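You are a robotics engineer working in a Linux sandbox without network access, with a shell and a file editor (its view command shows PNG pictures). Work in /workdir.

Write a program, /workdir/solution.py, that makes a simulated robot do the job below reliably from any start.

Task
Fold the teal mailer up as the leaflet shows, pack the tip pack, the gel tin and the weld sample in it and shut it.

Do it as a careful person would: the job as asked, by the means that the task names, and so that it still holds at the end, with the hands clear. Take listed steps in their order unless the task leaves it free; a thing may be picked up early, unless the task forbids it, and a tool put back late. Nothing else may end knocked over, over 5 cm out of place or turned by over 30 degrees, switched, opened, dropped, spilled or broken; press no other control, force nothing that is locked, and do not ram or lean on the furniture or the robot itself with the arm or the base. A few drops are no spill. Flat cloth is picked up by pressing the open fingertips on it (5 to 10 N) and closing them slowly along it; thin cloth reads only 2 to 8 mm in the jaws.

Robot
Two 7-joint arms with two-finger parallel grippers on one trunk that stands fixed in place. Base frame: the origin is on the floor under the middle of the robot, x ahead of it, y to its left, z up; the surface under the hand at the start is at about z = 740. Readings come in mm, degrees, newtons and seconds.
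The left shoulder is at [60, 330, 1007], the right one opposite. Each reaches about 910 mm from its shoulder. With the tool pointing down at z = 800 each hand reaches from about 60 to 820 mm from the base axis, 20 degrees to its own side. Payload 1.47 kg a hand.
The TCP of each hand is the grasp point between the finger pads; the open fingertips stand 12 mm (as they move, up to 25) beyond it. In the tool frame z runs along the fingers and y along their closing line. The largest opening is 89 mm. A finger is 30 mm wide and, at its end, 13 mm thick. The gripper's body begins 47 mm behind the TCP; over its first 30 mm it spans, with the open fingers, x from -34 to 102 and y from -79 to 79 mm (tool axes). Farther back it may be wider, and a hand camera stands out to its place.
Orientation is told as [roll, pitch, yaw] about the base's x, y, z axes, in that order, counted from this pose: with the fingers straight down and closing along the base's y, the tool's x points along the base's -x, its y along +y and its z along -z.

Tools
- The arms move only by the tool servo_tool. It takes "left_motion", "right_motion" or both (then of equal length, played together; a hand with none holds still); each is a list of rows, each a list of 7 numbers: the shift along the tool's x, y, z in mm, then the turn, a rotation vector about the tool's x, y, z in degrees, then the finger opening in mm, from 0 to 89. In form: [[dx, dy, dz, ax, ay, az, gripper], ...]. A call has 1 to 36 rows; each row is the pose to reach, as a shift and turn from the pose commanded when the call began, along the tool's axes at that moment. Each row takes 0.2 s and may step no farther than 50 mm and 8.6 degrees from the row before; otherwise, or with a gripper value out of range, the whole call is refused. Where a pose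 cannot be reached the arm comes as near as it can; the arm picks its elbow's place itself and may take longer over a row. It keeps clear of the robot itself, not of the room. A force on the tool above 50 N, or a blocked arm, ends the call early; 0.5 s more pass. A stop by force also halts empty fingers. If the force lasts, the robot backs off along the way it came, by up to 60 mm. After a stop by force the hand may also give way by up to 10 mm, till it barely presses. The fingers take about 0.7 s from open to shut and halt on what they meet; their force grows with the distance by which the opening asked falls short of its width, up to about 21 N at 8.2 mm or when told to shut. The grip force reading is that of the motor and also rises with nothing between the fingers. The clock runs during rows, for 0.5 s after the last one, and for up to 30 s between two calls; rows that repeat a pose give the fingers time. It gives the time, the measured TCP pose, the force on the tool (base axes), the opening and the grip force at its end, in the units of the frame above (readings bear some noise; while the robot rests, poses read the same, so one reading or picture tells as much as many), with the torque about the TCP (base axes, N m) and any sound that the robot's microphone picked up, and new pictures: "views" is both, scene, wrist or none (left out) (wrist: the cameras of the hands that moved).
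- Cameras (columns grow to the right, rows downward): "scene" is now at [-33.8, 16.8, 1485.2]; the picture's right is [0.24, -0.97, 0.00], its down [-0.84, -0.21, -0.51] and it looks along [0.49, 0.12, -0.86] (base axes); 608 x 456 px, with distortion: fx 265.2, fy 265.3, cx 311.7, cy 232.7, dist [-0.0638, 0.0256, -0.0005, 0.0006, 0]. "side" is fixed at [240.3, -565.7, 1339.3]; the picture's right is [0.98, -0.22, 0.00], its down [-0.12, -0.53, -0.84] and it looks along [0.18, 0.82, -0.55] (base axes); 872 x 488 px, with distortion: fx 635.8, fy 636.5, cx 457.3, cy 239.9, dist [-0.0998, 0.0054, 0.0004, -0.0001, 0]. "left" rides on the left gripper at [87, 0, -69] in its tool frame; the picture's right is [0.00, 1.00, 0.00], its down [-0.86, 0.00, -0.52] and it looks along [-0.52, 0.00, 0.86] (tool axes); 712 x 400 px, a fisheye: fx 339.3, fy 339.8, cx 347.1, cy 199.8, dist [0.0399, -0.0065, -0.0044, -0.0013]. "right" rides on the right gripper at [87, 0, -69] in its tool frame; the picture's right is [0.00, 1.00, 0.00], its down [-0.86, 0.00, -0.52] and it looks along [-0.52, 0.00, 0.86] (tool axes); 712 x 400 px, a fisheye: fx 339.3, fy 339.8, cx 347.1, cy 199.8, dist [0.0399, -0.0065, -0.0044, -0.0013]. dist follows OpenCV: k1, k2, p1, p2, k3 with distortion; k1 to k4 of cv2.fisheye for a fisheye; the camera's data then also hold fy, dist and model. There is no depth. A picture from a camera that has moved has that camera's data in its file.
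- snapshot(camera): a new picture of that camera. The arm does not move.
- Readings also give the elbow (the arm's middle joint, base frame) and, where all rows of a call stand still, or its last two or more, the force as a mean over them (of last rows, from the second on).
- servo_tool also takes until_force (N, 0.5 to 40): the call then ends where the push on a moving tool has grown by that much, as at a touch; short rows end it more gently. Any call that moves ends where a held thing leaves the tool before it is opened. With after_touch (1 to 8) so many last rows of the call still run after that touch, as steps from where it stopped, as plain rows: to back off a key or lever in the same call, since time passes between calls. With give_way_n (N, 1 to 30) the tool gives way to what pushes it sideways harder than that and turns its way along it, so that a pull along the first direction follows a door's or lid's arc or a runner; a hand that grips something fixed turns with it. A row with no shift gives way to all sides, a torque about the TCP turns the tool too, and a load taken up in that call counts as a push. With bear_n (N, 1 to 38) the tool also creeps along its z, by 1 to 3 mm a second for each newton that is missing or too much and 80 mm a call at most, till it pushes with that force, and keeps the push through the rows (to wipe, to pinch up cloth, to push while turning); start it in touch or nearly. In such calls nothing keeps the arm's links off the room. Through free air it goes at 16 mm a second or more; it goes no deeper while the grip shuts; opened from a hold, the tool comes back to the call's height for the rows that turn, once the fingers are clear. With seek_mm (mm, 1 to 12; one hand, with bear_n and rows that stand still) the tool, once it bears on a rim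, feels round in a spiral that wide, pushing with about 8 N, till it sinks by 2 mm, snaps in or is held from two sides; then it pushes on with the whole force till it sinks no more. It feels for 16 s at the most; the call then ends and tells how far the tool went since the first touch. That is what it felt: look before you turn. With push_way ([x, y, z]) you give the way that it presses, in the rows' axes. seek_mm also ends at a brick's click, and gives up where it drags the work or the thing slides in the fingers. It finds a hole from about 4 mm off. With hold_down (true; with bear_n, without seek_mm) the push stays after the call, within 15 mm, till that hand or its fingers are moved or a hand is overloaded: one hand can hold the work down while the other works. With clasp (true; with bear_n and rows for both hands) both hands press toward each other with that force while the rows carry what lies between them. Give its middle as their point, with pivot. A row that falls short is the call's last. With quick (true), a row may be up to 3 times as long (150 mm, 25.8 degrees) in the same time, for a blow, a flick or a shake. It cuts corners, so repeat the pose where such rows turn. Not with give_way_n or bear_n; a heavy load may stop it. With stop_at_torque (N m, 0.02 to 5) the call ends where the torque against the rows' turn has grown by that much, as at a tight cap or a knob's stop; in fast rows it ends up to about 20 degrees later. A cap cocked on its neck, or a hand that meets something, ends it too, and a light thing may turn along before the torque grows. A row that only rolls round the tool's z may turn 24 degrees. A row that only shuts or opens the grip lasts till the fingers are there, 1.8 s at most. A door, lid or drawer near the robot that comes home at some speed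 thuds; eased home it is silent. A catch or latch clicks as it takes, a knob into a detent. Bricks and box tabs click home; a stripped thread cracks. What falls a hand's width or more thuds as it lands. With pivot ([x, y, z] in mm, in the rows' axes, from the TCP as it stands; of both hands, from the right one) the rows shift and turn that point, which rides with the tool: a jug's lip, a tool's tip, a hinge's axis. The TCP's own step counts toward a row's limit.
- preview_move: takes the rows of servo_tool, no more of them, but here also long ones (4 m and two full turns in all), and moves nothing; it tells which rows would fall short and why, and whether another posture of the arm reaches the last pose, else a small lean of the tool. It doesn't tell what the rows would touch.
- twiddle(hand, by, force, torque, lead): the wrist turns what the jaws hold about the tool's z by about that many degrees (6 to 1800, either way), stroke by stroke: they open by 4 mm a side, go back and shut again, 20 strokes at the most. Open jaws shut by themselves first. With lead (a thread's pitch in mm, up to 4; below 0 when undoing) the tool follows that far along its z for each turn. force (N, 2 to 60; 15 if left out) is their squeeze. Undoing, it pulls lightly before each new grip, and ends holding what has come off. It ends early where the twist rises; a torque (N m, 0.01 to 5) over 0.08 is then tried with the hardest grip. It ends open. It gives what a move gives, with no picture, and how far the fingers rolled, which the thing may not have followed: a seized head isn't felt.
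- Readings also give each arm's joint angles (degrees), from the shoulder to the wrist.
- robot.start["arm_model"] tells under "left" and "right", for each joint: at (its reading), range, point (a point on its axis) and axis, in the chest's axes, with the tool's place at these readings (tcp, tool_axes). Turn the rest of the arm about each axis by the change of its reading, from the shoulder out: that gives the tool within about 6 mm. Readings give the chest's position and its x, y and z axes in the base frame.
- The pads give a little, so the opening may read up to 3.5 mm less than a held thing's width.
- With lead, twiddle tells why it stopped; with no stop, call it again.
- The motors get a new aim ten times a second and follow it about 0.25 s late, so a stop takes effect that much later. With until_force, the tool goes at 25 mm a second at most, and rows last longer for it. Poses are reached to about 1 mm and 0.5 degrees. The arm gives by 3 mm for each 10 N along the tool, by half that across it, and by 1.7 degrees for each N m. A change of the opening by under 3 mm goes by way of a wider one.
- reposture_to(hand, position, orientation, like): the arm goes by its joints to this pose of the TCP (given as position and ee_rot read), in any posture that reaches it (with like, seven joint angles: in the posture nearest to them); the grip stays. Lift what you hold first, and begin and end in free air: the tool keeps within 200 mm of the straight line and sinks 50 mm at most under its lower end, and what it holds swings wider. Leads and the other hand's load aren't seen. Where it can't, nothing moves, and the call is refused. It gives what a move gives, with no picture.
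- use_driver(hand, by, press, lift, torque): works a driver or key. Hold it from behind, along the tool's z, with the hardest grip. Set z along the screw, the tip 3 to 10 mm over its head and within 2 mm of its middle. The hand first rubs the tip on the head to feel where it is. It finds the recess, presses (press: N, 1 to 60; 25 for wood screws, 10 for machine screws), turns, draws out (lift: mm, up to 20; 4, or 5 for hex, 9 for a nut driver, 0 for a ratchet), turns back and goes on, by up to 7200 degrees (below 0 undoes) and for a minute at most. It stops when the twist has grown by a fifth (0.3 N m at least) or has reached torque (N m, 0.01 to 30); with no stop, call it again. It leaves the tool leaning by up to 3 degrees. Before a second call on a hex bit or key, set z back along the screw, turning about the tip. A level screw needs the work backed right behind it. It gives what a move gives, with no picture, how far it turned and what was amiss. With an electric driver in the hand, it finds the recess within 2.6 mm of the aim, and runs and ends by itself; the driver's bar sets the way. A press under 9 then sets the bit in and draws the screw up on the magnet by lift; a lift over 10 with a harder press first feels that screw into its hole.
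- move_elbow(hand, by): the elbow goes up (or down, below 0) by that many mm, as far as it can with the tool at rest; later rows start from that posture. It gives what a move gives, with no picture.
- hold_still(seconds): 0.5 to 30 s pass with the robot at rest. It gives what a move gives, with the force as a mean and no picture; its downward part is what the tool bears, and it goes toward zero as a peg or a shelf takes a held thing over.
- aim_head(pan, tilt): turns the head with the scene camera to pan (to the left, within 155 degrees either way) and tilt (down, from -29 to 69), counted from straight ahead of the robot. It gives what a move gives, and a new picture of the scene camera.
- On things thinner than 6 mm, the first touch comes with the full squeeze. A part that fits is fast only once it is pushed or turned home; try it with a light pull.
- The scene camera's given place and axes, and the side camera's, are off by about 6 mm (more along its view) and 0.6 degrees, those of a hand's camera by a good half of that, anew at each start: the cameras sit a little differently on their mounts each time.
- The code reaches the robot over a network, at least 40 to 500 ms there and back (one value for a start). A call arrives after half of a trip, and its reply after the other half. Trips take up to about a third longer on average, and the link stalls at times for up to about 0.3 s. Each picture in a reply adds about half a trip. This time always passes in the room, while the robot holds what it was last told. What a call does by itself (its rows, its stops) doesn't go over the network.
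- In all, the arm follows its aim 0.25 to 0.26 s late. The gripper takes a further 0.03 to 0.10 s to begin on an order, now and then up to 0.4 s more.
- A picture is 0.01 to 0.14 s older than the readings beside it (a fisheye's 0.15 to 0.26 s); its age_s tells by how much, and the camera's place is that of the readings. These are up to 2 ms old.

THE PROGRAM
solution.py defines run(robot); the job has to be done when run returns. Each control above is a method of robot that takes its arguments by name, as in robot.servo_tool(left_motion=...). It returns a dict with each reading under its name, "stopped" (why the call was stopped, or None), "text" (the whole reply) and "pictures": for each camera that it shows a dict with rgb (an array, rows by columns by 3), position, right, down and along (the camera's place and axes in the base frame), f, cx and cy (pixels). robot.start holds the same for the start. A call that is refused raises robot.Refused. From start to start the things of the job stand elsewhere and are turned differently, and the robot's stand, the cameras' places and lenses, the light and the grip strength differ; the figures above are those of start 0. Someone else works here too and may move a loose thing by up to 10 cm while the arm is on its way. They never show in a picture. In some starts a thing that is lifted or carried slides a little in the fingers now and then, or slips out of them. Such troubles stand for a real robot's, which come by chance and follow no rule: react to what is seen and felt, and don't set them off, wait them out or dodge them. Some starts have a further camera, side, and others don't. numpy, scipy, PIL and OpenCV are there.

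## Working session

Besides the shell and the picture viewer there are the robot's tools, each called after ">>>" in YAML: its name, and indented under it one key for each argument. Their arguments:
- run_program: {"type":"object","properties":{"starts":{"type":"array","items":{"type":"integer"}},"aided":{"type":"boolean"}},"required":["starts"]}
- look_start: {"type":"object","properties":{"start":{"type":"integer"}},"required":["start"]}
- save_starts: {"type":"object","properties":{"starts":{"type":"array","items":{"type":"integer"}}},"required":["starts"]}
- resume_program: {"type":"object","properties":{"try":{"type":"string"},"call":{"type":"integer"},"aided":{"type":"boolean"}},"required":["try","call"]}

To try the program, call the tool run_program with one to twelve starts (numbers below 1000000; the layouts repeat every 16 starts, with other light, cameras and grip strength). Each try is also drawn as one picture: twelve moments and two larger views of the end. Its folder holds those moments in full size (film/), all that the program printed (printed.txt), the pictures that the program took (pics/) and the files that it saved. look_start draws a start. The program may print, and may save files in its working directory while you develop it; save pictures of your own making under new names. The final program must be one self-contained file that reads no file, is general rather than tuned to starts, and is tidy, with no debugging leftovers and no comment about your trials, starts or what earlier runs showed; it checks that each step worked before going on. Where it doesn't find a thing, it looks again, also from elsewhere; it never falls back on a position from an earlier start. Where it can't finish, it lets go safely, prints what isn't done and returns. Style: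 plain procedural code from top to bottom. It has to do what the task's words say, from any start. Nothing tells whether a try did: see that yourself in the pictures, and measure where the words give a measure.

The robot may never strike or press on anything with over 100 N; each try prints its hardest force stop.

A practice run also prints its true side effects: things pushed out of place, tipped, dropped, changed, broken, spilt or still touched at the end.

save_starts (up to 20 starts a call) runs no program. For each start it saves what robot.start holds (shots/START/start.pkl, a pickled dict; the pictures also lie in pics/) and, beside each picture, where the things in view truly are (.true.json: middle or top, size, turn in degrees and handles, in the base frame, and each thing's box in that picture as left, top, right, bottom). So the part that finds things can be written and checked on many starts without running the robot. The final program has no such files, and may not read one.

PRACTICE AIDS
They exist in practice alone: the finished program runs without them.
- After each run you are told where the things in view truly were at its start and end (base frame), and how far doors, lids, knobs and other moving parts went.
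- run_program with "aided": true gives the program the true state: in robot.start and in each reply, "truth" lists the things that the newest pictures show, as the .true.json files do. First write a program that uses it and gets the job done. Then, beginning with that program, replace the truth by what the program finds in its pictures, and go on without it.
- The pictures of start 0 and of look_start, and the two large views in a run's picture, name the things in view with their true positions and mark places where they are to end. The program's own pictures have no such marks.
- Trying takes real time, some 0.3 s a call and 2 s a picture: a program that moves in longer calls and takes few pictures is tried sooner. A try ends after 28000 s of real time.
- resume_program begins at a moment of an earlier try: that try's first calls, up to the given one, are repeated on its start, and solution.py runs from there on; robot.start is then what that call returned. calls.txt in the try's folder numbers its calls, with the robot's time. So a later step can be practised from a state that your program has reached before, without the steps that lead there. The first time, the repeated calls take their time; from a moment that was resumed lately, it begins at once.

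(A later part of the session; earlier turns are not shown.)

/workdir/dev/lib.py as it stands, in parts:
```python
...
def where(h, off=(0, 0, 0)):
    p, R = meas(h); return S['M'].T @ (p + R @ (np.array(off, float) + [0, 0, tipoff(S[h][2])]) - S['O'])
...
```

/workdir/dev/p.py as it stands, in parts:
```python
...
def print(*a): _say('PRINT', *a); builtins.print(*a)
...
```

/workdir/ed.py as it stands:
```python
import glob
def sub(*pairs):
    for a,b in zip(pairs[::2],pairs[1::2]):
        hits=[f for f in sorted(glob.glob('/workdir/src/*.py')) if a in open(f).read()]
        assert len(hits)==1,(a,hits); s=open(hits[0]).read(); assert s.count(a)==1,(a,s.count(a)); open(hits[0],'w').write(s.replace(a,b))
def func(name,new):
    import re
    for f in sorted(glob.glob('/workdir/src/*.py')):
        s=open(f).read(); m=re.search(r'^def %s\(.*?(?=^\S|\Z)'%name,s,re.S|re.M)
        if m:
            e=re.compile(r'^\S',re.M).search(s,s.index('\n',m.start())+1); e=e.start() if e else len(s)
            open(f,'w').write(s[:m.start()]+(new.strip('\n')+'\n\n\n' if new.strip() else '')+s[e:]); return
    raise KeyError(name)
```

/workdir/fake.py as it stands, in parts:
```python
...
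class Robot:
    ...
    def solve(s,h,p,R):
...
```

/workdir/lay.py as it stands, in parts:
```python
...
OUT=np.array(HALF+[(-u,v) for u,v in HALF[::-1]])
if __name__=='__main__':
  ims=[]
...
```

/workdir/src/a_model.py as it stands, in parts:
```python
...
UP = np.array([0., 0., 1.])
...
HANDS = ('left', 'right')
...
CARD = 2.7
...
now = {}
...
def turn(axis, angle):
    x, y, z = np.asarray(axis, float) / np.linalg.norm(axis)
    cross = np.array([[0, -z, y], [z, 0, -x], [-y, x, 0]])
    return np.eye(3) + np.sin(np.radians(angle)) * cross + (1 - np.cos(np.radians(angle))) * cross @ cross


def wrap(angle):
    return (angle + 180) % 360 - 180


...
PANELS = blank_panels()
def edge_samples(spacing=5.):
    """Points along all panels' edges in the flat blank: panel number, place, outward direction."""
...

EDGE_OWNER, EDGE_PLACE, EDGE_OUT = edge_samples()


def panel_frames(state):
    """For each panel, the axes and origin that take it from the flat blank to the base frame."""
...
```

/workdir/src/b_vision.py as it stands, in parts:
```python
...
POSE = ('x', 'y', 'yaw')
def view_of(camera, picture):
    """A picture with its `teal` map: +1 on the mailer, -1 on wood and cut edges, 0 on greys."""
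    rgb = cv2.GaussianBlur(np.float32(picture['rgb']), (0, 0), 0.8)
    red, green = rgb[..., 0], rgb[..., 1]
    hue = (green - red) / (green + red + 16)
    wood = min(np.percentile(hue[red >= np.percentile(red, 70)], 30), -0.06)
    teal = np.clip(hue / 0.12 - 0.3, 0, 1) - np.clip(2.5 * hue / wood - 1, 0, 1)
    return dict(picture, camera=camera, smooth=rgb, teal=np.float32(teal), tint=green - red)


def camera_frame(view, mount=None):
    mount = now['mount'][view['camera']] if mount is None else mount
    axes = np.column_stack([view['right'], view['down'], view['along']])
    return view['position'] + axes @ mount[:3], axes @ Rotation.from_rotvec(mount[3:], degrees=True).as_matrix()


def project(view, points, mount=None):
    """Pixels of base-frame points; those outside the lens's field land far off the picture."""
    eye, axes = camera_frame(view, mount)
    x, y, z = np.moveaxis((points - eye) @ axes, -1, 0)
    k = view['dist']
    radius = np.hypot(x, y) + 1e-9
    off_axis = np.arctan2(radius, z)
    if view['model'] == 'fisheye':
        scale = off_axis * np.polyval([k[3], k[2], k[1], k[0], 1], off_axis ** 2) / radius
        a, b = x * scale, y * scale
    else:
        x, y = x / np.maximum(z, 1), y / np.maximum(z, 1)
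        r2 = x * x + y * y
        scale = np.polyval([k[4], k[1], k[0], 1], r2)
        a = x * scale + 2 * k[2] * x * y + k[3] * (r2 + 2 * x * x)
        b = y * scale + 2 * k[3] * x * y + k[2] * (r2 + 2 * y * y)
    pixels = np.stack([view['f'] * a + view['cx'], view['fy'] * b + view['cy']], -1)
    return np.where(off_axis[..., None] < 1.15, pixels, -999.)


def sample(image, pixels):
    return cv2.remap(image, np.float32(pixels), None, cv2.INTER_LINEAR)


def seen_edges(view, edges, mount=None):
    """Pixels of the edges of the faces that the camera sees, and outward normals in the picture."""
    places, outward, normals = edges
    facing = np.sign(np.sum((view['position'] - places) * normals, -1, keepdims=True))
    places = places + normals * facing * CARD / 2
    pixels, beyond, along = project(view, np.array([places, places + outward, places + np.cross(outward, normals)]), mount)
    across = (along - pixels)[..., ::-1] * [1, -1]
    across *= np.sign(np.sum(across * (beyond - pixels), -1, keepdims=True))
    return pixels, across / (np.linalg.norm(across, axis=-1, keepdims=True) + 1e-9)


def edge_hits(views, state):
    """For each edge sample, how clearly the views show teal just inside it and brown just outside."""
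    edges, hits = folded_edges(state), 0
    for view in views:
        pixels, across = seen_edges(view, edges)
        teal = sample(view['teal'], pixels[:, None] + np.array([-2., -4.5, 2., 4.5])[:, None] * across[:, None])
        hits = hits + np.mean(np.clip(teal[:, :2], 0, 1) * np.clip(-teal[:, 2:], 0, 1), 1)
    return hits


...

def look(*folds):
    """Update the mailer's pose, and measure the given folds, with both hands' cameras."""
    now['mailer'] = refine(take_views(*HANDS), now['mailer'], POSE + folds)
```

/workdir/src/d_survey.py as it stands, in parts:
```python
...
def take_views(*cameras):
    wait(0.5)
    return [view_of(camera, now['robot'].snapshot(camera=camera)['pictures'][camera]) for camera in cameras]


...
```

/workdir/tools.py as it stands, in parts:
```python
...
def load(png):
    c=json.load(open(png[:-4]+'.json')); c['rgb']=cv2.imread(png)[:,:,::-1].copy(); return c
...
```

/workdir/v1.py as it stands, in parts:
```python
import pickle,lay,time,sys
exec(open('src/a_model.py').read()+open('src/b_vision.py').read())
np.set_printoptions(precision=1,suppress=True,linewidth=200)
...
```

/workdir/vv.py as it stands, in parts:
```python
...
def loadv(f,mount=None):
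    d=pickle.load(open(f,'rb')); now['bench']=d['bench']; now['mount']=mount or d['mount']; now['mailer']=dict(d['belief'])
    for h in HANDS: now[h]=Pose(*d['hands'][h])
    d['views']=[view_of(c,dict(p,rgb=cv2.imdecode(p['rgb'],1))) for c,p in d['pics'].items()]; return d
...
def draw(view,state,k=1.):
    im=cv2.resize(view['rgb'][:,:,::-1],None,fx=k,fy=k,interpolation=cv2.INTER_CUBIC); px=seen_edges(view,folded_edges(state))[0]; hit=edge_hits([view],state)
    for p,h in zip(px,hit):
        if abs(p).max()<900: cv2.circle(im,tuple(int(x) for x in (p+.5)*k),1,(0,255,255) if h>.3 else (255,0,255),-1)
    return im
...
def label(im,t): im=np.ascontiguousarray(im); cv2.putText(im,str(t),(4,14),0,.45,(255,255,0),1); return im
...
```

View /workdir/tmp/a.png

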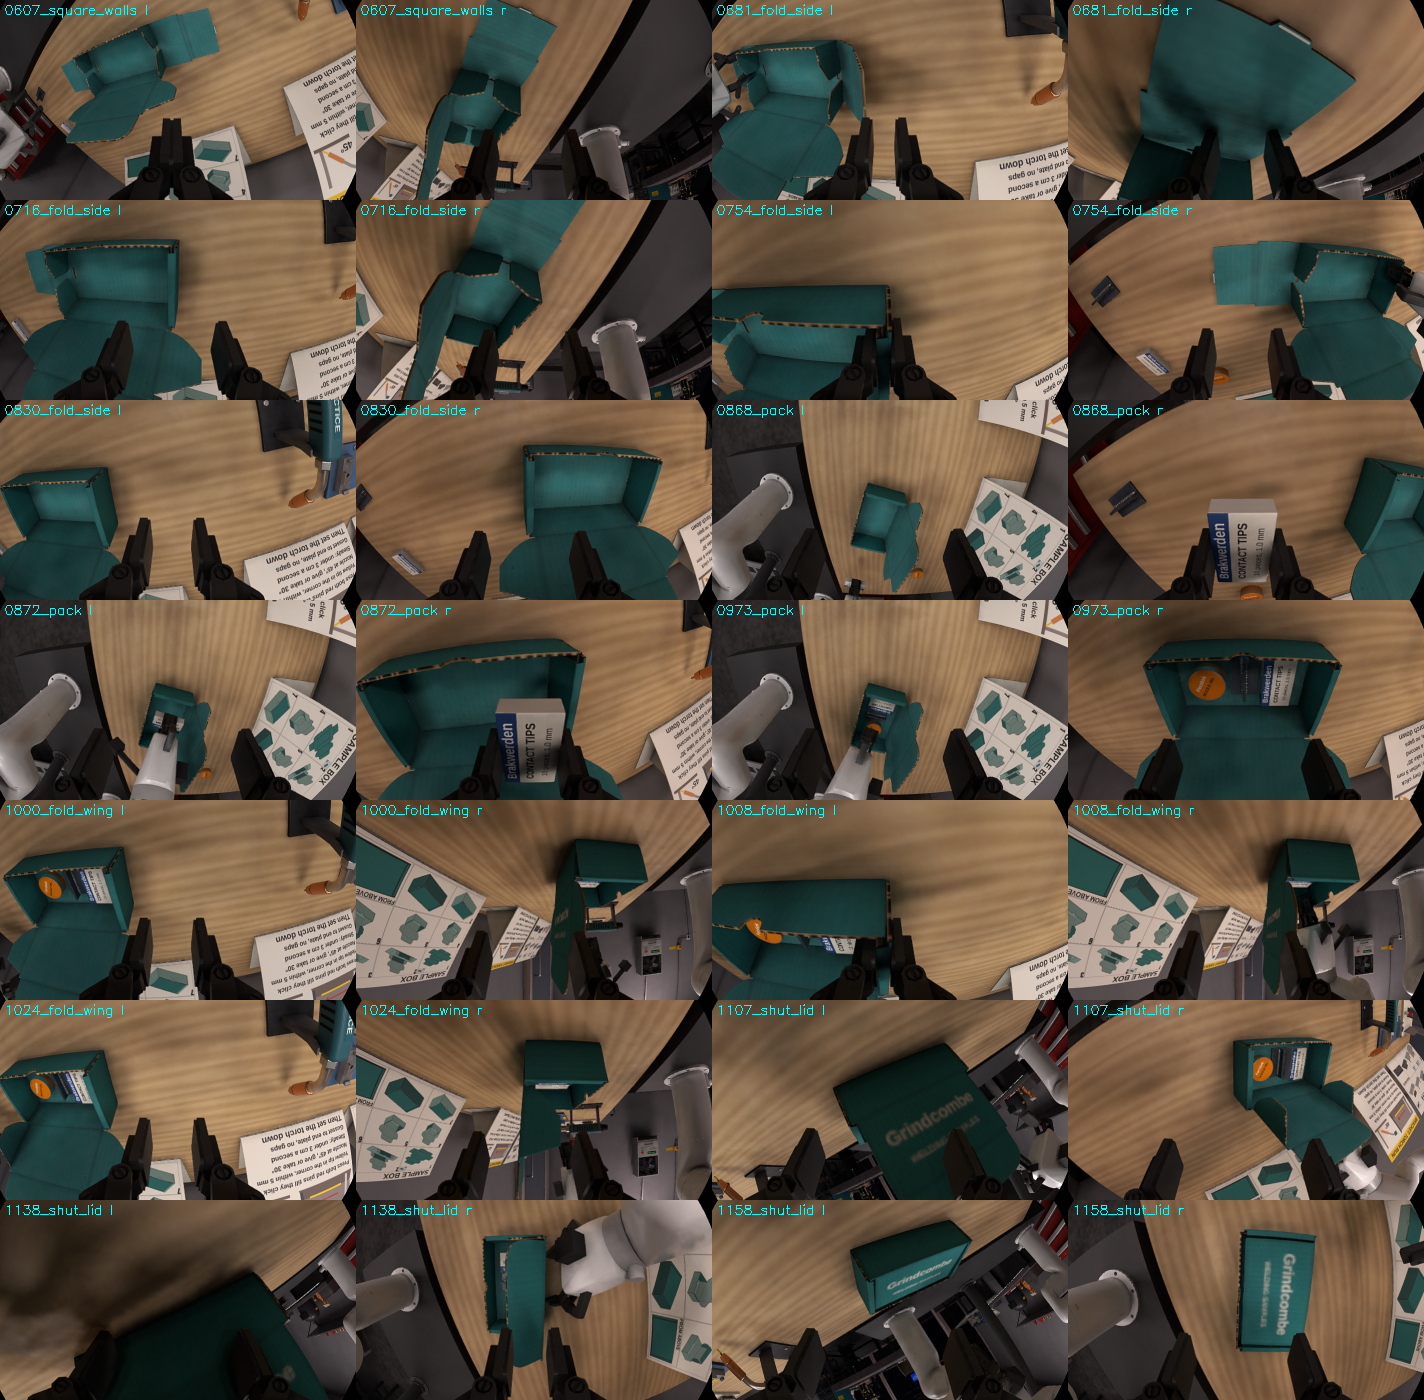

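```bash
cd /workdir; cp -r src keep/src_064; python3 - <<'E'
s=open('src/b_vision.py').read()
head=s[:s.index('def seen_edges')]
new='''def seen_edges(view, edges):
    """The edges of the faces that the camera sees: their places, pixels and outward normals in the picture."""
    places, outward, normals = edges
    facing = np.sign(np.sum((view['position'] - places) * normals, -1, keepdims=True))
    places = places + normals * facing * CARD / 2
    pixels, beyond, along = project(view, np.array([places, places + outward, places + np.cross(outward, normals)]))
    across = (along - pixels)[..., ::-1] * [1, -1]
    across *= np.sign(np.sum(across * (beyond - pixels), -1, keepdims=True))
    return places, pixels, across / (np.linalg.norm(across, axis=-1, keepdims=True) + 1e-9)


def in_sight(view, frames, places):
    """Which of the places no panel hides from the camera."""
    axes, origins = frames
    eye, points = (view['position'] - origins)[:, None] @ axes, (places - origins[:, None]) @ axes
    crosses = (eye[..., 2] * points[..., 2] < 0) & (abs(points[..., 2]) > CARD)
    panel, place = np.nonzero(crosses)
    eye, points = eye[panel, 0], points[panel, place]
    u, v, _ = np.clip(eye + (points - eye) * eye[:, 2:] / (eye[:, 2:] - points[:, 2:]) + 300.5, 0, 599).astype(int).T
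    return ~np.isin(np.arange(len(places)), place[PANEL_MAP[v, u] == panel])


def evidence(views, state, samples=slice(None)):
    """How many edge samples the views bear out, and how many lie where bare wood is seen."""
    frames, hits, misses = panel_frames(state), 0., 0.
    edges = folded_edges(frames, samples)
    for view in views:
        places, pixels, across = seen_edges(view, edges)
        teal = sample(view['teal'], pixels[:, None] + np.array([-2., -4.5, 2., 4.5, -7])[:, None] * across[:, None])
        fits = np.mean(np.clip(teal[:, :2], 0, 1) * np.clip(0.5 - 0.5 * teal[:, 2:4], 0, 1), 1)
        hits += fits[fits > 0.1][in_sight(view, frames, places[fits > 0.1])].sum()
        misses += np.clip(-teal[:, [0, 1, 4]].max(1), 0, 1).sum()
    return hits, misses


def nearest_edges(view, frames, reach):
    """The samples in sight that have the teal's edge within reach: numbers, places, misses in pixels and normals."""
    places, pixels, across = seen_edges(view, folded_edges(frames))
    steps = np.arange(-reach - 3., reach + 4)
    lines = pixels[:, None] + steps[:, None] * across[:, None]
    teal, tint = sample(view['teal'], lines), sample(view['tint'], lines)
    drop = tint[:, :-1] - tint[:, 1:]
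    in_picture = sample(np.ones_like(view['teal']), lines[:, 5:]) == 1
    is_edge = ((teal[:, :-5] > 0.5) & (teal[:, 5:] < GREY) & in_picture
               & (drop[:, 2:-2] >= drop[:, 1:-3]) & (drop[:, 2:-2] > drop[:, 3:-1]))
    found = np.flatnonzero(is_edge.any(1) & in_sight(view, frames, places))
    window = np.argmin(np.where(is_edge[found], abs(steps[2:-3] + 0.5), 99), 1)[:, None] + np.arange(5)
    weights = np.maximum(drop[found[:, None], window], 1e-3)
    return found, places[found], np.sum(weights * (steps[window] + 0.5), 1) / weights.sum(1), across[found]


def refine(views, state, loose, reaches=(10, 7, 5, 3, 3), cameras=()):
    """Fit the state, and the mount errors of the given cameras, to the edges seen.

    The values named in `loose` follow the pictures readily; the others keep close to what they were.
    """
    names = list(state)
    values = np.concatenate([list(state.values()), *(now['mount'][camera] for camera in cameras)])
    prior = np.r_[values[:len(names)], np.zeros(6 * len(cameras))]
    stiffness = np.array([0.3 if name in loose else STIFF if name != 'base' else 10 for name in names] + [.5, .5, .5, 4, 4, 4] * len(cameras))
    for reach in reaches:
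        frames = panel_frames(state)
        motions = np.array([folded_edges(panel_frames({**state, name: state[name] + 1}))[0] for name in names])
        motions -= folded_edges(frames)[0]
        slopes, misses = [], []
        for view in views:
            found, places, miss, across = nearest_edges(view, frames, reach)
            moved = [*project(view, places + motions[:, found])]
            for camera in cameras:
                moved += [project(view, places, change * (camera == view['camera'])) for change in np.eye(6)]
            slopes.append(np.sum((moved - project(view, places)) * across, -1).T)
            misses.append(miss)
        slopes, misses, step = np.vstack(slopes), np.concatenate(misses), np.zeros(len(values))
        for _ in range(8):
            weighted = slopes.T / (1 + (4 * (misses - slopes @ step) / reach) ** 2)
            step = np.linalg.solve(weighted @ slopes + np.diag(stiffness ** 2), weighted @ misses + stiffness ** 2 * (prior - values))
        values = values + step
        state = dict(zip(names, values))
        now['mount'].update(zip(cameras, values[len(names):].reshape(-1, 6)))
    return state


def search_pose(views, state, span, spin):
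    """The pose within span mm and spin degrees of the state's at which its outline fits best."""
    places, outward, _ = folded_edges(panel_frames(state), slice(None, None, 4))
    middle = np.array([state['x'], state['y'], 0])
    grid = np.arange(-span, span + 1., 10)
    shifts = np.stack(np.meshgrid(grid, grid, [0]), -1).reshape(-1, 1, 3)
    best = (-np.inf, state)
    for angle in np.arange(-spin, spin + 1., 5):
        inner, outer = ((places + d * outward - middle) @ turn(UP, angle).T + middle + shifts for d in (-9, 9))
        score = 0
        for view in views:
            inside, outside = (sample(view['teal'], project(view, points)) for points in (inner, outer))
            score = score + np.sum(np.clip(inside, 0, 1) * np.clip(-outside, 0, 1) + np.clip(inside, -1, 0), 1)
        dx, dy, _ = shifts[score.argmax(), 0]
        if score.max() > best[0]:
            best = (score.max(), dict(state, x=state['x'] + dx, y=state['y'] + dy, yaw=wrap(state['yaw'] + angle)))
    return best[1]


def search_fold(views, state, fold):
    """The angle of one fold that the views bear out best. Where they tell little, it stays as it is."""
    carried = [fold]
    for name, (parent, *_) in PANELS.items():
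        carried += [name] * (parent in carried)
    samples = np.isin(EDGE_OWNER, [list(PANELS).index(name) for name in carried])

    def merit(angle):
        hits, misses = evidence(views, {**state, fold: angle}, samples)
        return hits - misses - min(abs(angle - state[fold]) / 4, 5)

    return max([state[fold], *np.arange(0, 40 if fold == 'base' else 121, 2.)], key=merit)


def fit(views, state, folds):
    state = refine(views, state, POSE + folds)
    for fold in folds:
        state[fold] = search_fold(views, state, fold)
    return refine(views, state, POSE + folds, (7, 5, 3, 3))


GREY, STIFF = 0.2, 1.5
'''
head=head.replace('''def camera_frame(view, mount=None):
    mount = now['mount'][view['camera']] if mount is None else mount
''','''def camera_frame(view, change=0.):
    """The camera's place and axes, corrected for how it sits on its mount."""
    mount = now['mount'][view['camera']] + change
''').replace("def project(view, points, mount=None):","def project(view, points, change=0.):").replace("camera_frame(view, mount)","camera_frame(view, change)")
open('src/b_vision.py','w').write(head+new+'''

def look(*folds):
    """Update the mailer's pose, and measure the given folds, with both hands' cameras."""
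    now['mailer'] = fit(take_views(*HANDS), now['mailer'], folds)


''')
from ed import *
func('folded_edges','''
def folded_edges(frames, samples=slice(None)):
    """The edge samples in the base frame: places, outward directions and their panels' normals."""
    axes, origins = (part[EDGE_OWNER[samples]] for part in frames)
    return (np.einsum('nij,nj->ni', axes, EDGE_PLACE[samples]) + origins,
            np.einsum('nij,nj->ni', axes, EDGE_OUT[samples]), axes[:, :, 2])
''')
sub('''EDGE_OWNER, EDGE_PLACE, EDGE_OUT = edge_samples()
''','''def panel_map():
    """The flat blank as a picture of panel numbers, one pixel to the mm, with its origin at (300, 300)."""
    picture = np.full((600, 600), 255, np.uint8)
    for number, (_, _, _, outline) in enumerate(PANELS.values()):
        cv2.fillPoly(picture, [np.int32(np.round(outline)) + 300], number)
    return picture


EDGE_OWNER, EDGE_PLACE, EDGE_OUT = edge_samples()
PANEL_MAP = panel_map()
''')
E
python3 - <<'E'
s=open('/workdir/vv.py').read()
s=s.replace("px=seen_edges(view,folded_edges(state))[0]; hit=edge_hits([view],state)","fr=panel_frames(state); pl,px,_=seen_edges(view,folded_edges(fr)); vis=in_sight(view,fr,pl); hit=np.zeros(len(px)); hit[nearest_edges(view,fr,3)[0]]=1; px=px[vis]; hit=hit[vis]")
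open('/workdir/vv.py','w').write(s)
E
cat > ev.py <<'E'
# ev.py OUT PATTERN run:start ... : test look() on saved pictures
import os; os.environ['OMP_NUM_THREADS']=os.environ['OPENBLAS_NUM_THREADS']='1'
from vv import *
cv2.setNumThreads(1)
import vv,multiprocessing as mp
exec(os.environ.get('SET',''),vv.__dict__)
def one(f):
    d=loadv(f); t0=time.time(); vv.take_views=lambda *c:[v for v in d['views'] if v['camera'] in c]; folds=d['args']; bad=''
    try: look(*folds)
    except Failed as e: bad=str(e)
    m=now['mailer']; t=d['true']; e=turn(UP,t['yaw']).T@[m['x']-t['x'],m['y']-t['y'],0]
    return dict(f=f,pose=np.array([e[0],e[1],wrap(m['yaw']-t['yaw'])]),folds={k:m[k]-t[k] for k in folds},all={k:m[k]-t[k] for k in PANELS},ev=evidence(d['views'],m),evt=evidence(d['views'],t),dt=time.time()-t0,bad=bad,m=m,t=t)
if __name__=='__main__':
    fs=[]
    for a in sys.argv[3:]:
        for d in sorted(glob.glob('/workdir/runs/%s'%a.replace(':','_start'))): fs+=[f for f in sorted(glob.glob(d+'/v*look-*.pkl')) if re.search(sys.argv[2],f)]
    R=mp.Pool(2).map(one,fs,4); pickle.dump(R,open('tmp/%s.pkl'%sys.argv[1],'wb'))
E
cat > rep.py <<'E'
import pickle,sys,numpy as np,collections,re
np.set_printoptions(precision=1,suppress=True,linewidth=200)
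sh=lambda k:k.replace('left ','L').replace('right ','R').replace(' wall','').replace('front','fr').replace('back','bk').replace(' ','')
R=pickle.load(open('tmp/%s.pkl'%sys.argv[1],'rb')); G=collections.OrderedDict(); cnt={}; last=None
for r in R:
    run,name=r['f'].split('/')[-2:]; st=name[11:-4]; k=(run,st); cnt[k]=cnt.get(k,-1)+1; r['id']=run[1:3]+':'+run[9:]+':'+name[1:5]
    G.setdefault((st,tuple(sh(k) for k in r['folds'])),[]).append(r)
print('n',len(R),'mean time %.1f'%np.mean([r['dt'] for r in R]))
if 'q' not in sys.argv[2:]:
  for k,rs in G.items():
    P=np.array([r['pose'] for r in rs]); F=np.array([list(r['folds'].values()) for r in rs]); H=np.array([r['ev'] for r in rs])
    print(k[0][:10],len(rs),'med',np.median(P,0),'max',abs(P).max(0),*('%s %.0f/%.0f'%(n,np.median(F[:,i]),abs(F[:,i]).max()) for i,n in enumerate(k[1])),'hit>%.0f miss<%.2f'%(H[:,0].min(),(H[:,1]/H[:,0]).max()))
out=[r for r in R if np.hypot(*r['pose'][:2])>3.5 or abs(r['pose'][2])>2 or any(abs(v)>7 for k,v in r['folds'].items() if 'top' not in k and 'inner' not in k) or r['bad']]
print('outliers',len(out))
for r in out[:int(([a for a in sys.argv[2:] if a.isdigit()] or [0])[0])]: print(r['id'],r['f'].split('look-')[1][:8],r['pose'],{sh(k):(round(r['t'][k]),round(v)) for k,v in r['all'].items() if abs(v)>7},np.round(r['ev']),np.round(r['evt']),r['bad'])
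E
time python3 ev.py a . 064:66 064:72 064:73 064:75; python3 rep.py a 12
```

```text
n 184 mean time 0.8
place_blan 12 med [-0.4  0.3 -0. ] max [0.8 1.1 0.5] hit>366 miss<0.00
raise_fron 4 med [-1.   0.4 -0. ] max [1.2 0.7 0.3] hit>351 miss<0.01
raise_fron 4 med [-0.4  0.7 -0.1] max [0.5 1.3 0.4] base 0/1 fr -0/19 bk 1/2 hit>301 miss<0.04
fold_front 8 med [-0.5  0.2  0.2] max [0.8 1.4 0.6] base 0/1 fr -0/26 bk 1/1 hit>279 miss<0.08
fold_front 4 med [-0.8  0.1 -0.2] max [1.1 0.3 0.4] fr 1/1 hit>251 miss<0.02
fold_back 4 med [-1.4  0.3  0.2] max [1.9 0.7 0.4] base -0/0 bk 0/1 hit>378 miss<0.33
fold_back 8 med [-1.1  0.4  0.2] max [2.5 0.8 0.6] bk 0/1 lid -0/2 hit>275 miss<0.49
fold_ears 4 med [-0.3  0.1  0.1] max [0.9 0.9 0.4] Rbkear 1/1 Rfrear 1/20 hit>443 miss<0.37
fold_ears 4 med [-1.5  0.8  0.1] max [2.1 1.8 0.6] Rbkear 0/1 hit>317 miss<0.06
fold_ears 4 med [-1.2  0.5  0.1] max [1.7 1.  0.5] Rbkear -1/1 Rfrear -1/84 fr 0/4 bk -1/1 hit>418 miss<0.18
fold_ears 4 med [-0.5  0.8  0.2] max [0.8 2.5 1.2] Lbkear 1/2 Lfrear 18/19 hit>320 miss<0.83
fold_ears 4 med [-0.4  0.2 -0. ] max [0.8 1.1 0.5] Lbkear 1/1 hit>359 miss<0.04
fold_ears 4 med [-0.4  0.2 -0. ] max [1.5 1.1 0.5] Lbkear -1/1 Lfrear -82/84 fr 0/5 bk -1/2 hit>430 miss<0.24
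square_wal 4 med [-0.8 -0.3 -0.1] max [1.3 1.2 0.5] hit>443 miss<0.20
square_wal 4 med [-0.7  0.2 -0.2] max [1.8 1.1 0.4] fr -0/0 bk -0/0 lid 1/1 hit>448 miss<0.26
fold_side 16 med [-0.4 -0.3 -0.1] max [1.5 1.2 0.6] hit>299 miss<0.43
fold_side 8 med [-0.3  0.2 -0.2] max [1.4 0.8 0.7] Louter -4/36 Lwalltop 10/20 Linner 0/24 hit>289 miss<0.26
fold_side 8 med [-1.2 -0.4  0. ] max [1.8 0.9 0.3] Router -6/9 Rwalltop 6/13 Rinner 4/95 hit>354 miss<0.15
pack 36 med [-0.4 -0.3 -0. ] max [1.5 1.5 0.3] hit>395 miss<0.39
fold_wing 4 med [-0.9 -0.1 -0.2] max [1.2 1.1 0.6] bk -0/1 lid 1/1 Rlidwing -0/1 hit>502 miss<0.13
fold_wing 8 med [-0.9  0.5 -0. ] max [2.4 1.5 0.4] bk -1/2 lid 1/3 hit>395 miss<0.20
fold_wing 4 med [-0.7  0.1  0.2] max [1.4 0.8 0.2] Rlidwing -1/3 bk -2/2 lid 3/4 hit>431 miss<0.08
fold_wing 4 med [-0.8 -0.   0.4] max [1.4 1.2 0.5] bk -0/1 lid 1/1 Llidwing 0/0 hit>519 miss<0.12
fold_wing 4 med [-1.1  0.1  0.1] max [1.7 1.3 0.6] Llidwing 1/2 bk -1/2 lid 2/3 hit>446 miss<0.11
shut_lid 12 med [-0.6  0.2  0.4] max [2.5 2.2 1. ] bk -2/3 lid 2/5 tuckflap -3/6 hit>198 miss<0.48
shut_lid 4 med [-1.5  1.5  0.4] max [1.5 2.  1.1] lid -3/4 hit>270 miss<0.11
outliers 20
64:66:0466 fold_ear [-0.9  0.9  0. ] {'Lfrear': (-13, 12), 'Rfrear': (83, -84)} [466.  82.] [465.  73.] 
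64:66:0499 fold_ear [-0.4  0.4  0.2] {'Lfrear': (-13, 17)} [320. 183.] [335. 175.] 
64:66:0551 fold_ear [-0.1 -0.2  0.4] {'Lfrear': (84, -81)} [477.  74.] [427.  65.] 
64:66:0681 fold_sid [-0.3  0.5 -0.5] {'Louter': (48, -9), 'Lwalltop': (1, 19)} [317.  43.] [276.  16.] 
64:66:0794 fold_sid [-0.3  0.1  0.1] {'Lbkear': (90, -8), 'Router': (55, -8), 'Rwalltop': (7, 7)} [385.  37.] [343.  55.] 
64:72:0340 fold_fro [-0.7 -0.2 -0.1] {'fr': (89, 26), 'Lfrear': (-19, 18), 'Rfrear': (-19, 19)} [310.  11.] [360.   1.] 
64:72:0452 fold_ear [ 0.  -0.8 -0.3] {'Lfrear': (-19, 18), 'Lbkear': (-9, 8), 'Rfrear': (-19, 20)} [443. 163.] [420. 151.] 
64:72:0552 fold_ear [-0.8 -0.1 -0.3] {'Lfrear': (-19, 19)} [328. 271.] [322. 245.] 
64:72:0612 fold_ear [-1.5  0.2  0.1] {'Lfrear': (87, -83)} [430. 102.] [394. 134.] 
64:72:0766 fold_sid [ 0.6 -0.3  0.1] {'Louter': (55, 36), 'Lwalltop': (4, 15)} [289.  54.] [279.  84.] 
64:72:0896 fold_sid [-1.8 -0.9 -0.1] {'Lbkear': (89, -8), 'Router': (55, -8), 'Rwalltop': (3, 9), 'Rinner': (12, -8)} [376.  45.] [289.  55.] 
64:73:0632 fold_ear [-0.6  1.1  0.3] {'Lfrear': (-16, 19)} [320. 141.] [320. 152.] 
real	1m20.261s
user	2m34.213s
sys	0m0.552s
```

```bash
cd /workdir; python3 - <<'E'
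from ed import *
func('evidence','''
def silhouette(view, frames):
    """Where the mailer would cover the picture."""
    covered, pixels = np.zeros(view['teal'].shape, np.uint8), project(view, folded_edges(frames)[0])
    for number in range(len(PANELS)):
        cv2.fillPoly(covered, [np.int32(pixels[EDGE_OWNER == number] * 4)], 1, shift=2)
    return covered


def agreement(views, state):
    """In pixels: the teal less the wood under the silhouette, and the brown lines along the cut edges in sight."""
    frames, total = panel_frames(state), 0.
    places, outward, normals = folded_edges(frames, EDGE_CUT)
    for view in views:
        ends = project(view, places + np.multiply.outer([-2.5, 0, 2.5], np.cross(outward, normals)))
        lines = sample(view['lines'], ends).mean(0) * np.linalg.norm(ends[2] - ends[0], axis=1).clip(0, 15)
        seen = (lines > 0.5) & (np.sum((view['position'] - places) * outward, 1) > 0)
        total += view['filled'][silhouette(view, frames) > 0].sum() + LINE * lines[seen][in_sight(view, frames, places[seen])].sum()
    return total


def mismatch(views, state):
    """The share of the mailer in the views that the state gets plainly wrong."""
    wrong = right = 0
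    for view in views:
        covered = silhouette(view, panel_frames(state))
        near, far = (cv2.dilate(covered, np.ones((size, size))) > 0 for size in (9, 31))
        wrong += np.sum(view['filled'][cv2.erode(covered, np.ones((5, 5))) > 0] < -0.5) + np.sum(view['filled'][far & ~near] > 0.7)
        right += np.sum(view['filled'][covered > 0] > 0.5)
    return (wrong + 50) / (right + 50)
''')
func('search_fold','''
def search_fold(views, state, fold):
    """The angle of one fold that the views bear out best. Where they tell little, it stays as it is."""
    angles = np.arange(-24 * ('ear' in fold), 40 if fold == 'base' else 121, 3.)
    return max([state[fold], *angles],
               key=lambda angle: agreement(views, {**state, fold: angle}) - KEEP * min(abs(angle - state[fold]) / 20, 1))
''')
sub('GREY, STIFF = 0.2, 1.5','GREY, STIFF, LINE, KEEP = 0.2, 1.5, 10, 200',
'''    teal = np.clip(hue / 0.12 - 0.3, 0, 1) - np.clip(2.5 * hue / wood - 1, 0, 1)
    return dict(picture, camera=camera, smooth=rgb, teal=np.float32(teal), tint=green - red)''',
'''    teal = np.float32(np.clip(hue / 0.12 - 0.3, 0, 1) - np.clip(2.5 * hue / wood - 1, 0, 1))
    filled = cv2.morphologyEx(teal, cv2.MORPH_CLOSE, cv2.getStructuringElement(cv2.MORPH_ELLIPSE, (11, 11)))
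    lines = cv2.GaussianBlur(np.clip(filled, 0, 1) * np.clip(filled - teal - 0.4, 0, 1), (0, 0), 1.5)
    return dict(picture, camera=camera, smooth=rgb, teal=teal, filled=filled, lines=lines, tint=green - red)''',
'''    """A picture with its `teal` map: +1 on the mailer, -1 on wood and cut edges, 0 on greys."""''',
'''    """A picture with its maps. `teal` is +1 on the mailer, -1 on wood and cut edges and 0 on greys.

    In `filled` the thin cut edges within the mailer are painted over; `lines` shows just those.
    """''',
'''    off_axis = np.arctan2(radius, z)
    if view''','''    off_axis = np.minimum(np.arctan2(radius, z), 1.35)
    if view''',
"x, y = x / np.maximum(z, 1), y / np.maximum(z, 1)","x, y = np.array([x, y]) * np.tan(off_axis) / radius",
'''    pixels = np.stack([view['f'] * a + view['cx'], view['fy'] * b + view['cy']], -1)
    return np.where(off_axis[..., None] < 1.15, pixels, -999.)''','''    return np.stack([view['f'] * a + view['cx'], view['fy'] * b + view['cy']], -1)''',
'''"""Pixels of base-frame points; those outside the lens's field land far off the picture."""''','''"""Pixels of base-frame points; those outside the lens's field land off the picture."""''',
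'''PANEL_MAP = panel_map()
''','''PANEL_MAP = panel_map()
EDGE_CUT = PANEL_MAP[tuple(np.int32(EDGE_PLACE + 2 * EDGE_OUT + 300.5).T[1::-1])] == 255
''')
E
sed -i "s/ev=evidence(d\['views'\],m),evt=evidence(d\['views'\],t)/ev=mismatch(d['views'],m),evt=mismatch(d['views'],t)/" ev.py
sed -i "s/'hit>%.0f miss<%.2f'%(H\[:,0\].min(),(H\[:,1\]\/H\[:,0\]).max())/'mis %.3f'%H.max()/; s/np.round(r\['ev'\]),np.round(r\['evt'\])/'%.3f %.3f'%(r['ev'],r['evt'])/" rep.py
python3 - <<'E'
from vv import *
for k in range(0,16,3):
    st=pickle.load(open(f'shots/{k}/start.pkl','rb')); print([ (c,np.round(p['dist'],3).tolist(),round(p['f'])) for c,p in st['pictures'].items() if c in('scene','left')])
E
time python3 ev.py a . 064:66 064:72 064:73 064:75; python3 rep.py a 12 | grep -v "^place\|^pack\|^square"
```

```text
[('scene', [-0.064, 0.026, -0.0, 0.001, 0.0], 265), ('left', [0.04, -0.006, -0.004, -0.001], 339)]
[('scene', [-0.064, 0.026, -0.0, 0.001, 0.0], 312), ('left', [0.04, -0.006, -0.004, -0.001], 339)]
[('scene', [-0.064, 0.026, -0.0, 0.001, 0.0], 243), ('left', [0.04, -0.006, -0.004, -0.001], 339)]
[('scene', [-0.064, 0.026, -0.0, 0.001, 0.0], 241), ('left', [0.04, -0.006, -0.004, -0.001], 339)]
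[('scene', [-0.064, 0.026, -0.0, 0.001, 0.0], 285), ('left', [0.04, -0.006, -0.004, -0.001], 339)]
[('scene', [-0.064, 0.026, -0.0, 0.001, 0.0], 295), ('left', [0.04, -0.006, -0.004, -0.001], 339)]
n 184 mean time 0.8
raise_fron 4 med [-1.   0.4 -0. ] max [1.2 0.7 0.3] mis 0.002
raise_fron 4 med [-0.4  0.6 -0.1] max [0.7 1.3 0.4] base 0/1 fr -0/0 bk 1/1 mis 0.005
fold_front 8 med [-0.5  0.2  0.2] max [0.8 1.4 0.7] base 0/1 fr -0/37 bk 1/1 mis 0.007
fold_front 4 med [-0.8  0.1 -0.2] max [1.1 0.3 0.4] fr 1/1 mis 0.004
fold_back 4 med [-1.4  0.3  0.2] max [1.9 0.7 0.4] base -0/1 bk 0/1 mis 0.018
fold_back 8 med [-1.2  0.4  0.1] max [2.5 0.8 0.6] bk 0/1 lid -0/1 mis 0.048
fold_ears 4 med [-0.4  0.1  0.2] max [0.9 0.9 0.4] Rbkear 1/1 Rfrear 1/1 mis 0.063
fold_ears 4 med [-1.5  0.8  0.1] max [2.1 1.8 0.6] Rbkear 0/1 mis 0.030
fold_ears 4 med [-1.3  0.6  0.1] max [1.7 1.1 0.5] Rbkear -1/1 Rfrear -0/1 fr -0/1 bk -1/1 mis 0.048
fold_ears 4 med [-0.5  0.7  0.3] max [0.9 2.4 1.1] Lbkear 1/2 Lfrear -0/1 mis 0.012
fold_ears 4 med [-0.4  0.2 -0. ] max [0.8 1.1 0.5] Lbkear 1/1 mis 0.019
fold_ears 4 med [-0.4  0.2 -0.1] max [1.6 1.2 0.5] Lbkear -1/1 Lfrear 1/4 fr -0/1 bk -1/2 mis 0.046
fold_side 16 med [-0.4 -0.3 -0.1] max [1.5 1.2 0.6] mis 0.034
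fold_side 8 med [-0.3  0.2 -0.2] max [1.2 0.8 0.7] Louter -5/13 Lwalltop 3/19 Linner 1/8 mis 0.035
fold_side 8 med [-1.1 -0.3 -0. ] max [1.9 0.9 0.2] Router -5/9 Rwalltop 0/18 Rinner -7/50 mis 0.055
fold_wing 4 med [-1.  -0.1 -0.2] max [1.2 1.2 0.6] bk -1/1 lid 1/1 Rlidwing -0/1 mis 0.093
fold_wing 8 med [-0.9  0.5 -0. ] max [2.5 1.5 0.4] bk -1/2 lid 1/3 mis 0.079
fold_wing 4 med [-0.7  0.2  0.2] max [1.5 0.7 0.3] Rlidwing -1/3 bk -2/2 lid 3/4 mis 0.038
fold_wing 4 med [-0.8 -0.   0.4] max [1.4 1.2 0.5] bk -0/1 lid 1/1 Llidwing 0/0 mis 0.053
fold_wing 4 med [-1.1  0.1  0.1] max [1.8 1.3 0.6] Llidwing 1/2 bk -1/2 lid 2/3 mis 0.033
shut_lid 12 med [-0.6  0.2  0.4] max [2.5 1.8 1.1] bk -2/3 lid 2/4 tuckflap -3/6 mis 0.123
shut_lid 4 med [-1.4  1.1  0.3] max [1.7 2.  0.8] lid -5/6 mis 0.046
outliers 7
64:66:0794 fold_sid [-0.4  0.1  0.1] {'Lbkear': (90, -8), 'Router': (55, -8), 'Rwalltop': (7, 8)} 0.013 0.027 
64:72:0340 fold_fro [-0.6 -0.6 -0.1] {'fr': (89, -37), 'Lfrear': (-19, 19), 'Rfrear': (-19, 19)} 0.007 0.000 
64:72:0766 fold_sid [-0.2  0.1 -0. ] {'Louter': (55, -10)} 0.035 0.039 
64:72:0896 fold_sid [-1.8 -0.9 -0.1] {'Lbkear': (89, -8), 'Router': (55, -8), 'Rwalltop': (3, 9), 'Rinner': (12, -8)} 0.032 0.044 
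64:73:0840 fold_sid [ 0.   0.5 -0.6] {'Louter': (55, -10), 'Lwalltop': (3, 9)} 0.014 0.028 
64:75:0671 fold_sid [-0.2  0.8 -0.7] {'Louter': (54, -13), 'Lwalltop': (3, 19), 'Linner': (14, -8)} 0.010 0.020 
64:75:0779 fold_sid [ 0.3 -0.1  0.1] {'Lbkear': (90, -8), 'Router': (55, -9), 'Rwalltop': (2, 12), 'Rinner': (13, -9)} 0.011 0.026 
real	1m18.705s
user	2m33.398s
sys	0m0.557s
```

```bash
cd /workdir; cat > show.py <<'E'
from vv import *
R=pickle.load(open('tmp/%s.pkl'%sys.argv[1],'rb')); ims=[]
for a in sys.argv[2:]:
    run,s,t,c=a.split(':'); r=[r for r in R if '%03d_start%s/v%s'%(int(run),s,t) in r['f']][0]; d=loadv(r['f'])
    for v in d['views']:
        if v['camera'][0] in c: ims+=[label(draw(v,r['t']),a+' true'),label(draw(v,r['m']),'fit')]
grid(ims,2)
E
python3 - <<'E'
import pickle
R=pickle.load(open('/workdir/tmp/a.pkl','rb'))
for r in sorted(R,key=lambda r:-r['ev'])[:5]: print(r['f'][-45:],round(r['ev'],3),round(r['evt'],3))
E
python3 show.py a 64:72:0340:lr 64:75:0671:l
```

```text
/workdir/runs/064_start72/v1049_look-pack.pkl 0.166 0.167
/workdir/runs/064_start75/v0903_look-pack.pkl 0.16 0.16
/workdir/runs/064_start73/v1128_look-pack.pkl 0.143 0.143
/workdir/runs/064_start66/v0917_look-pack.pkl 0.137 0.138
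kdir/runs/064_start72/v1276_look-shut_lid.pkl 0.123 0.121
```

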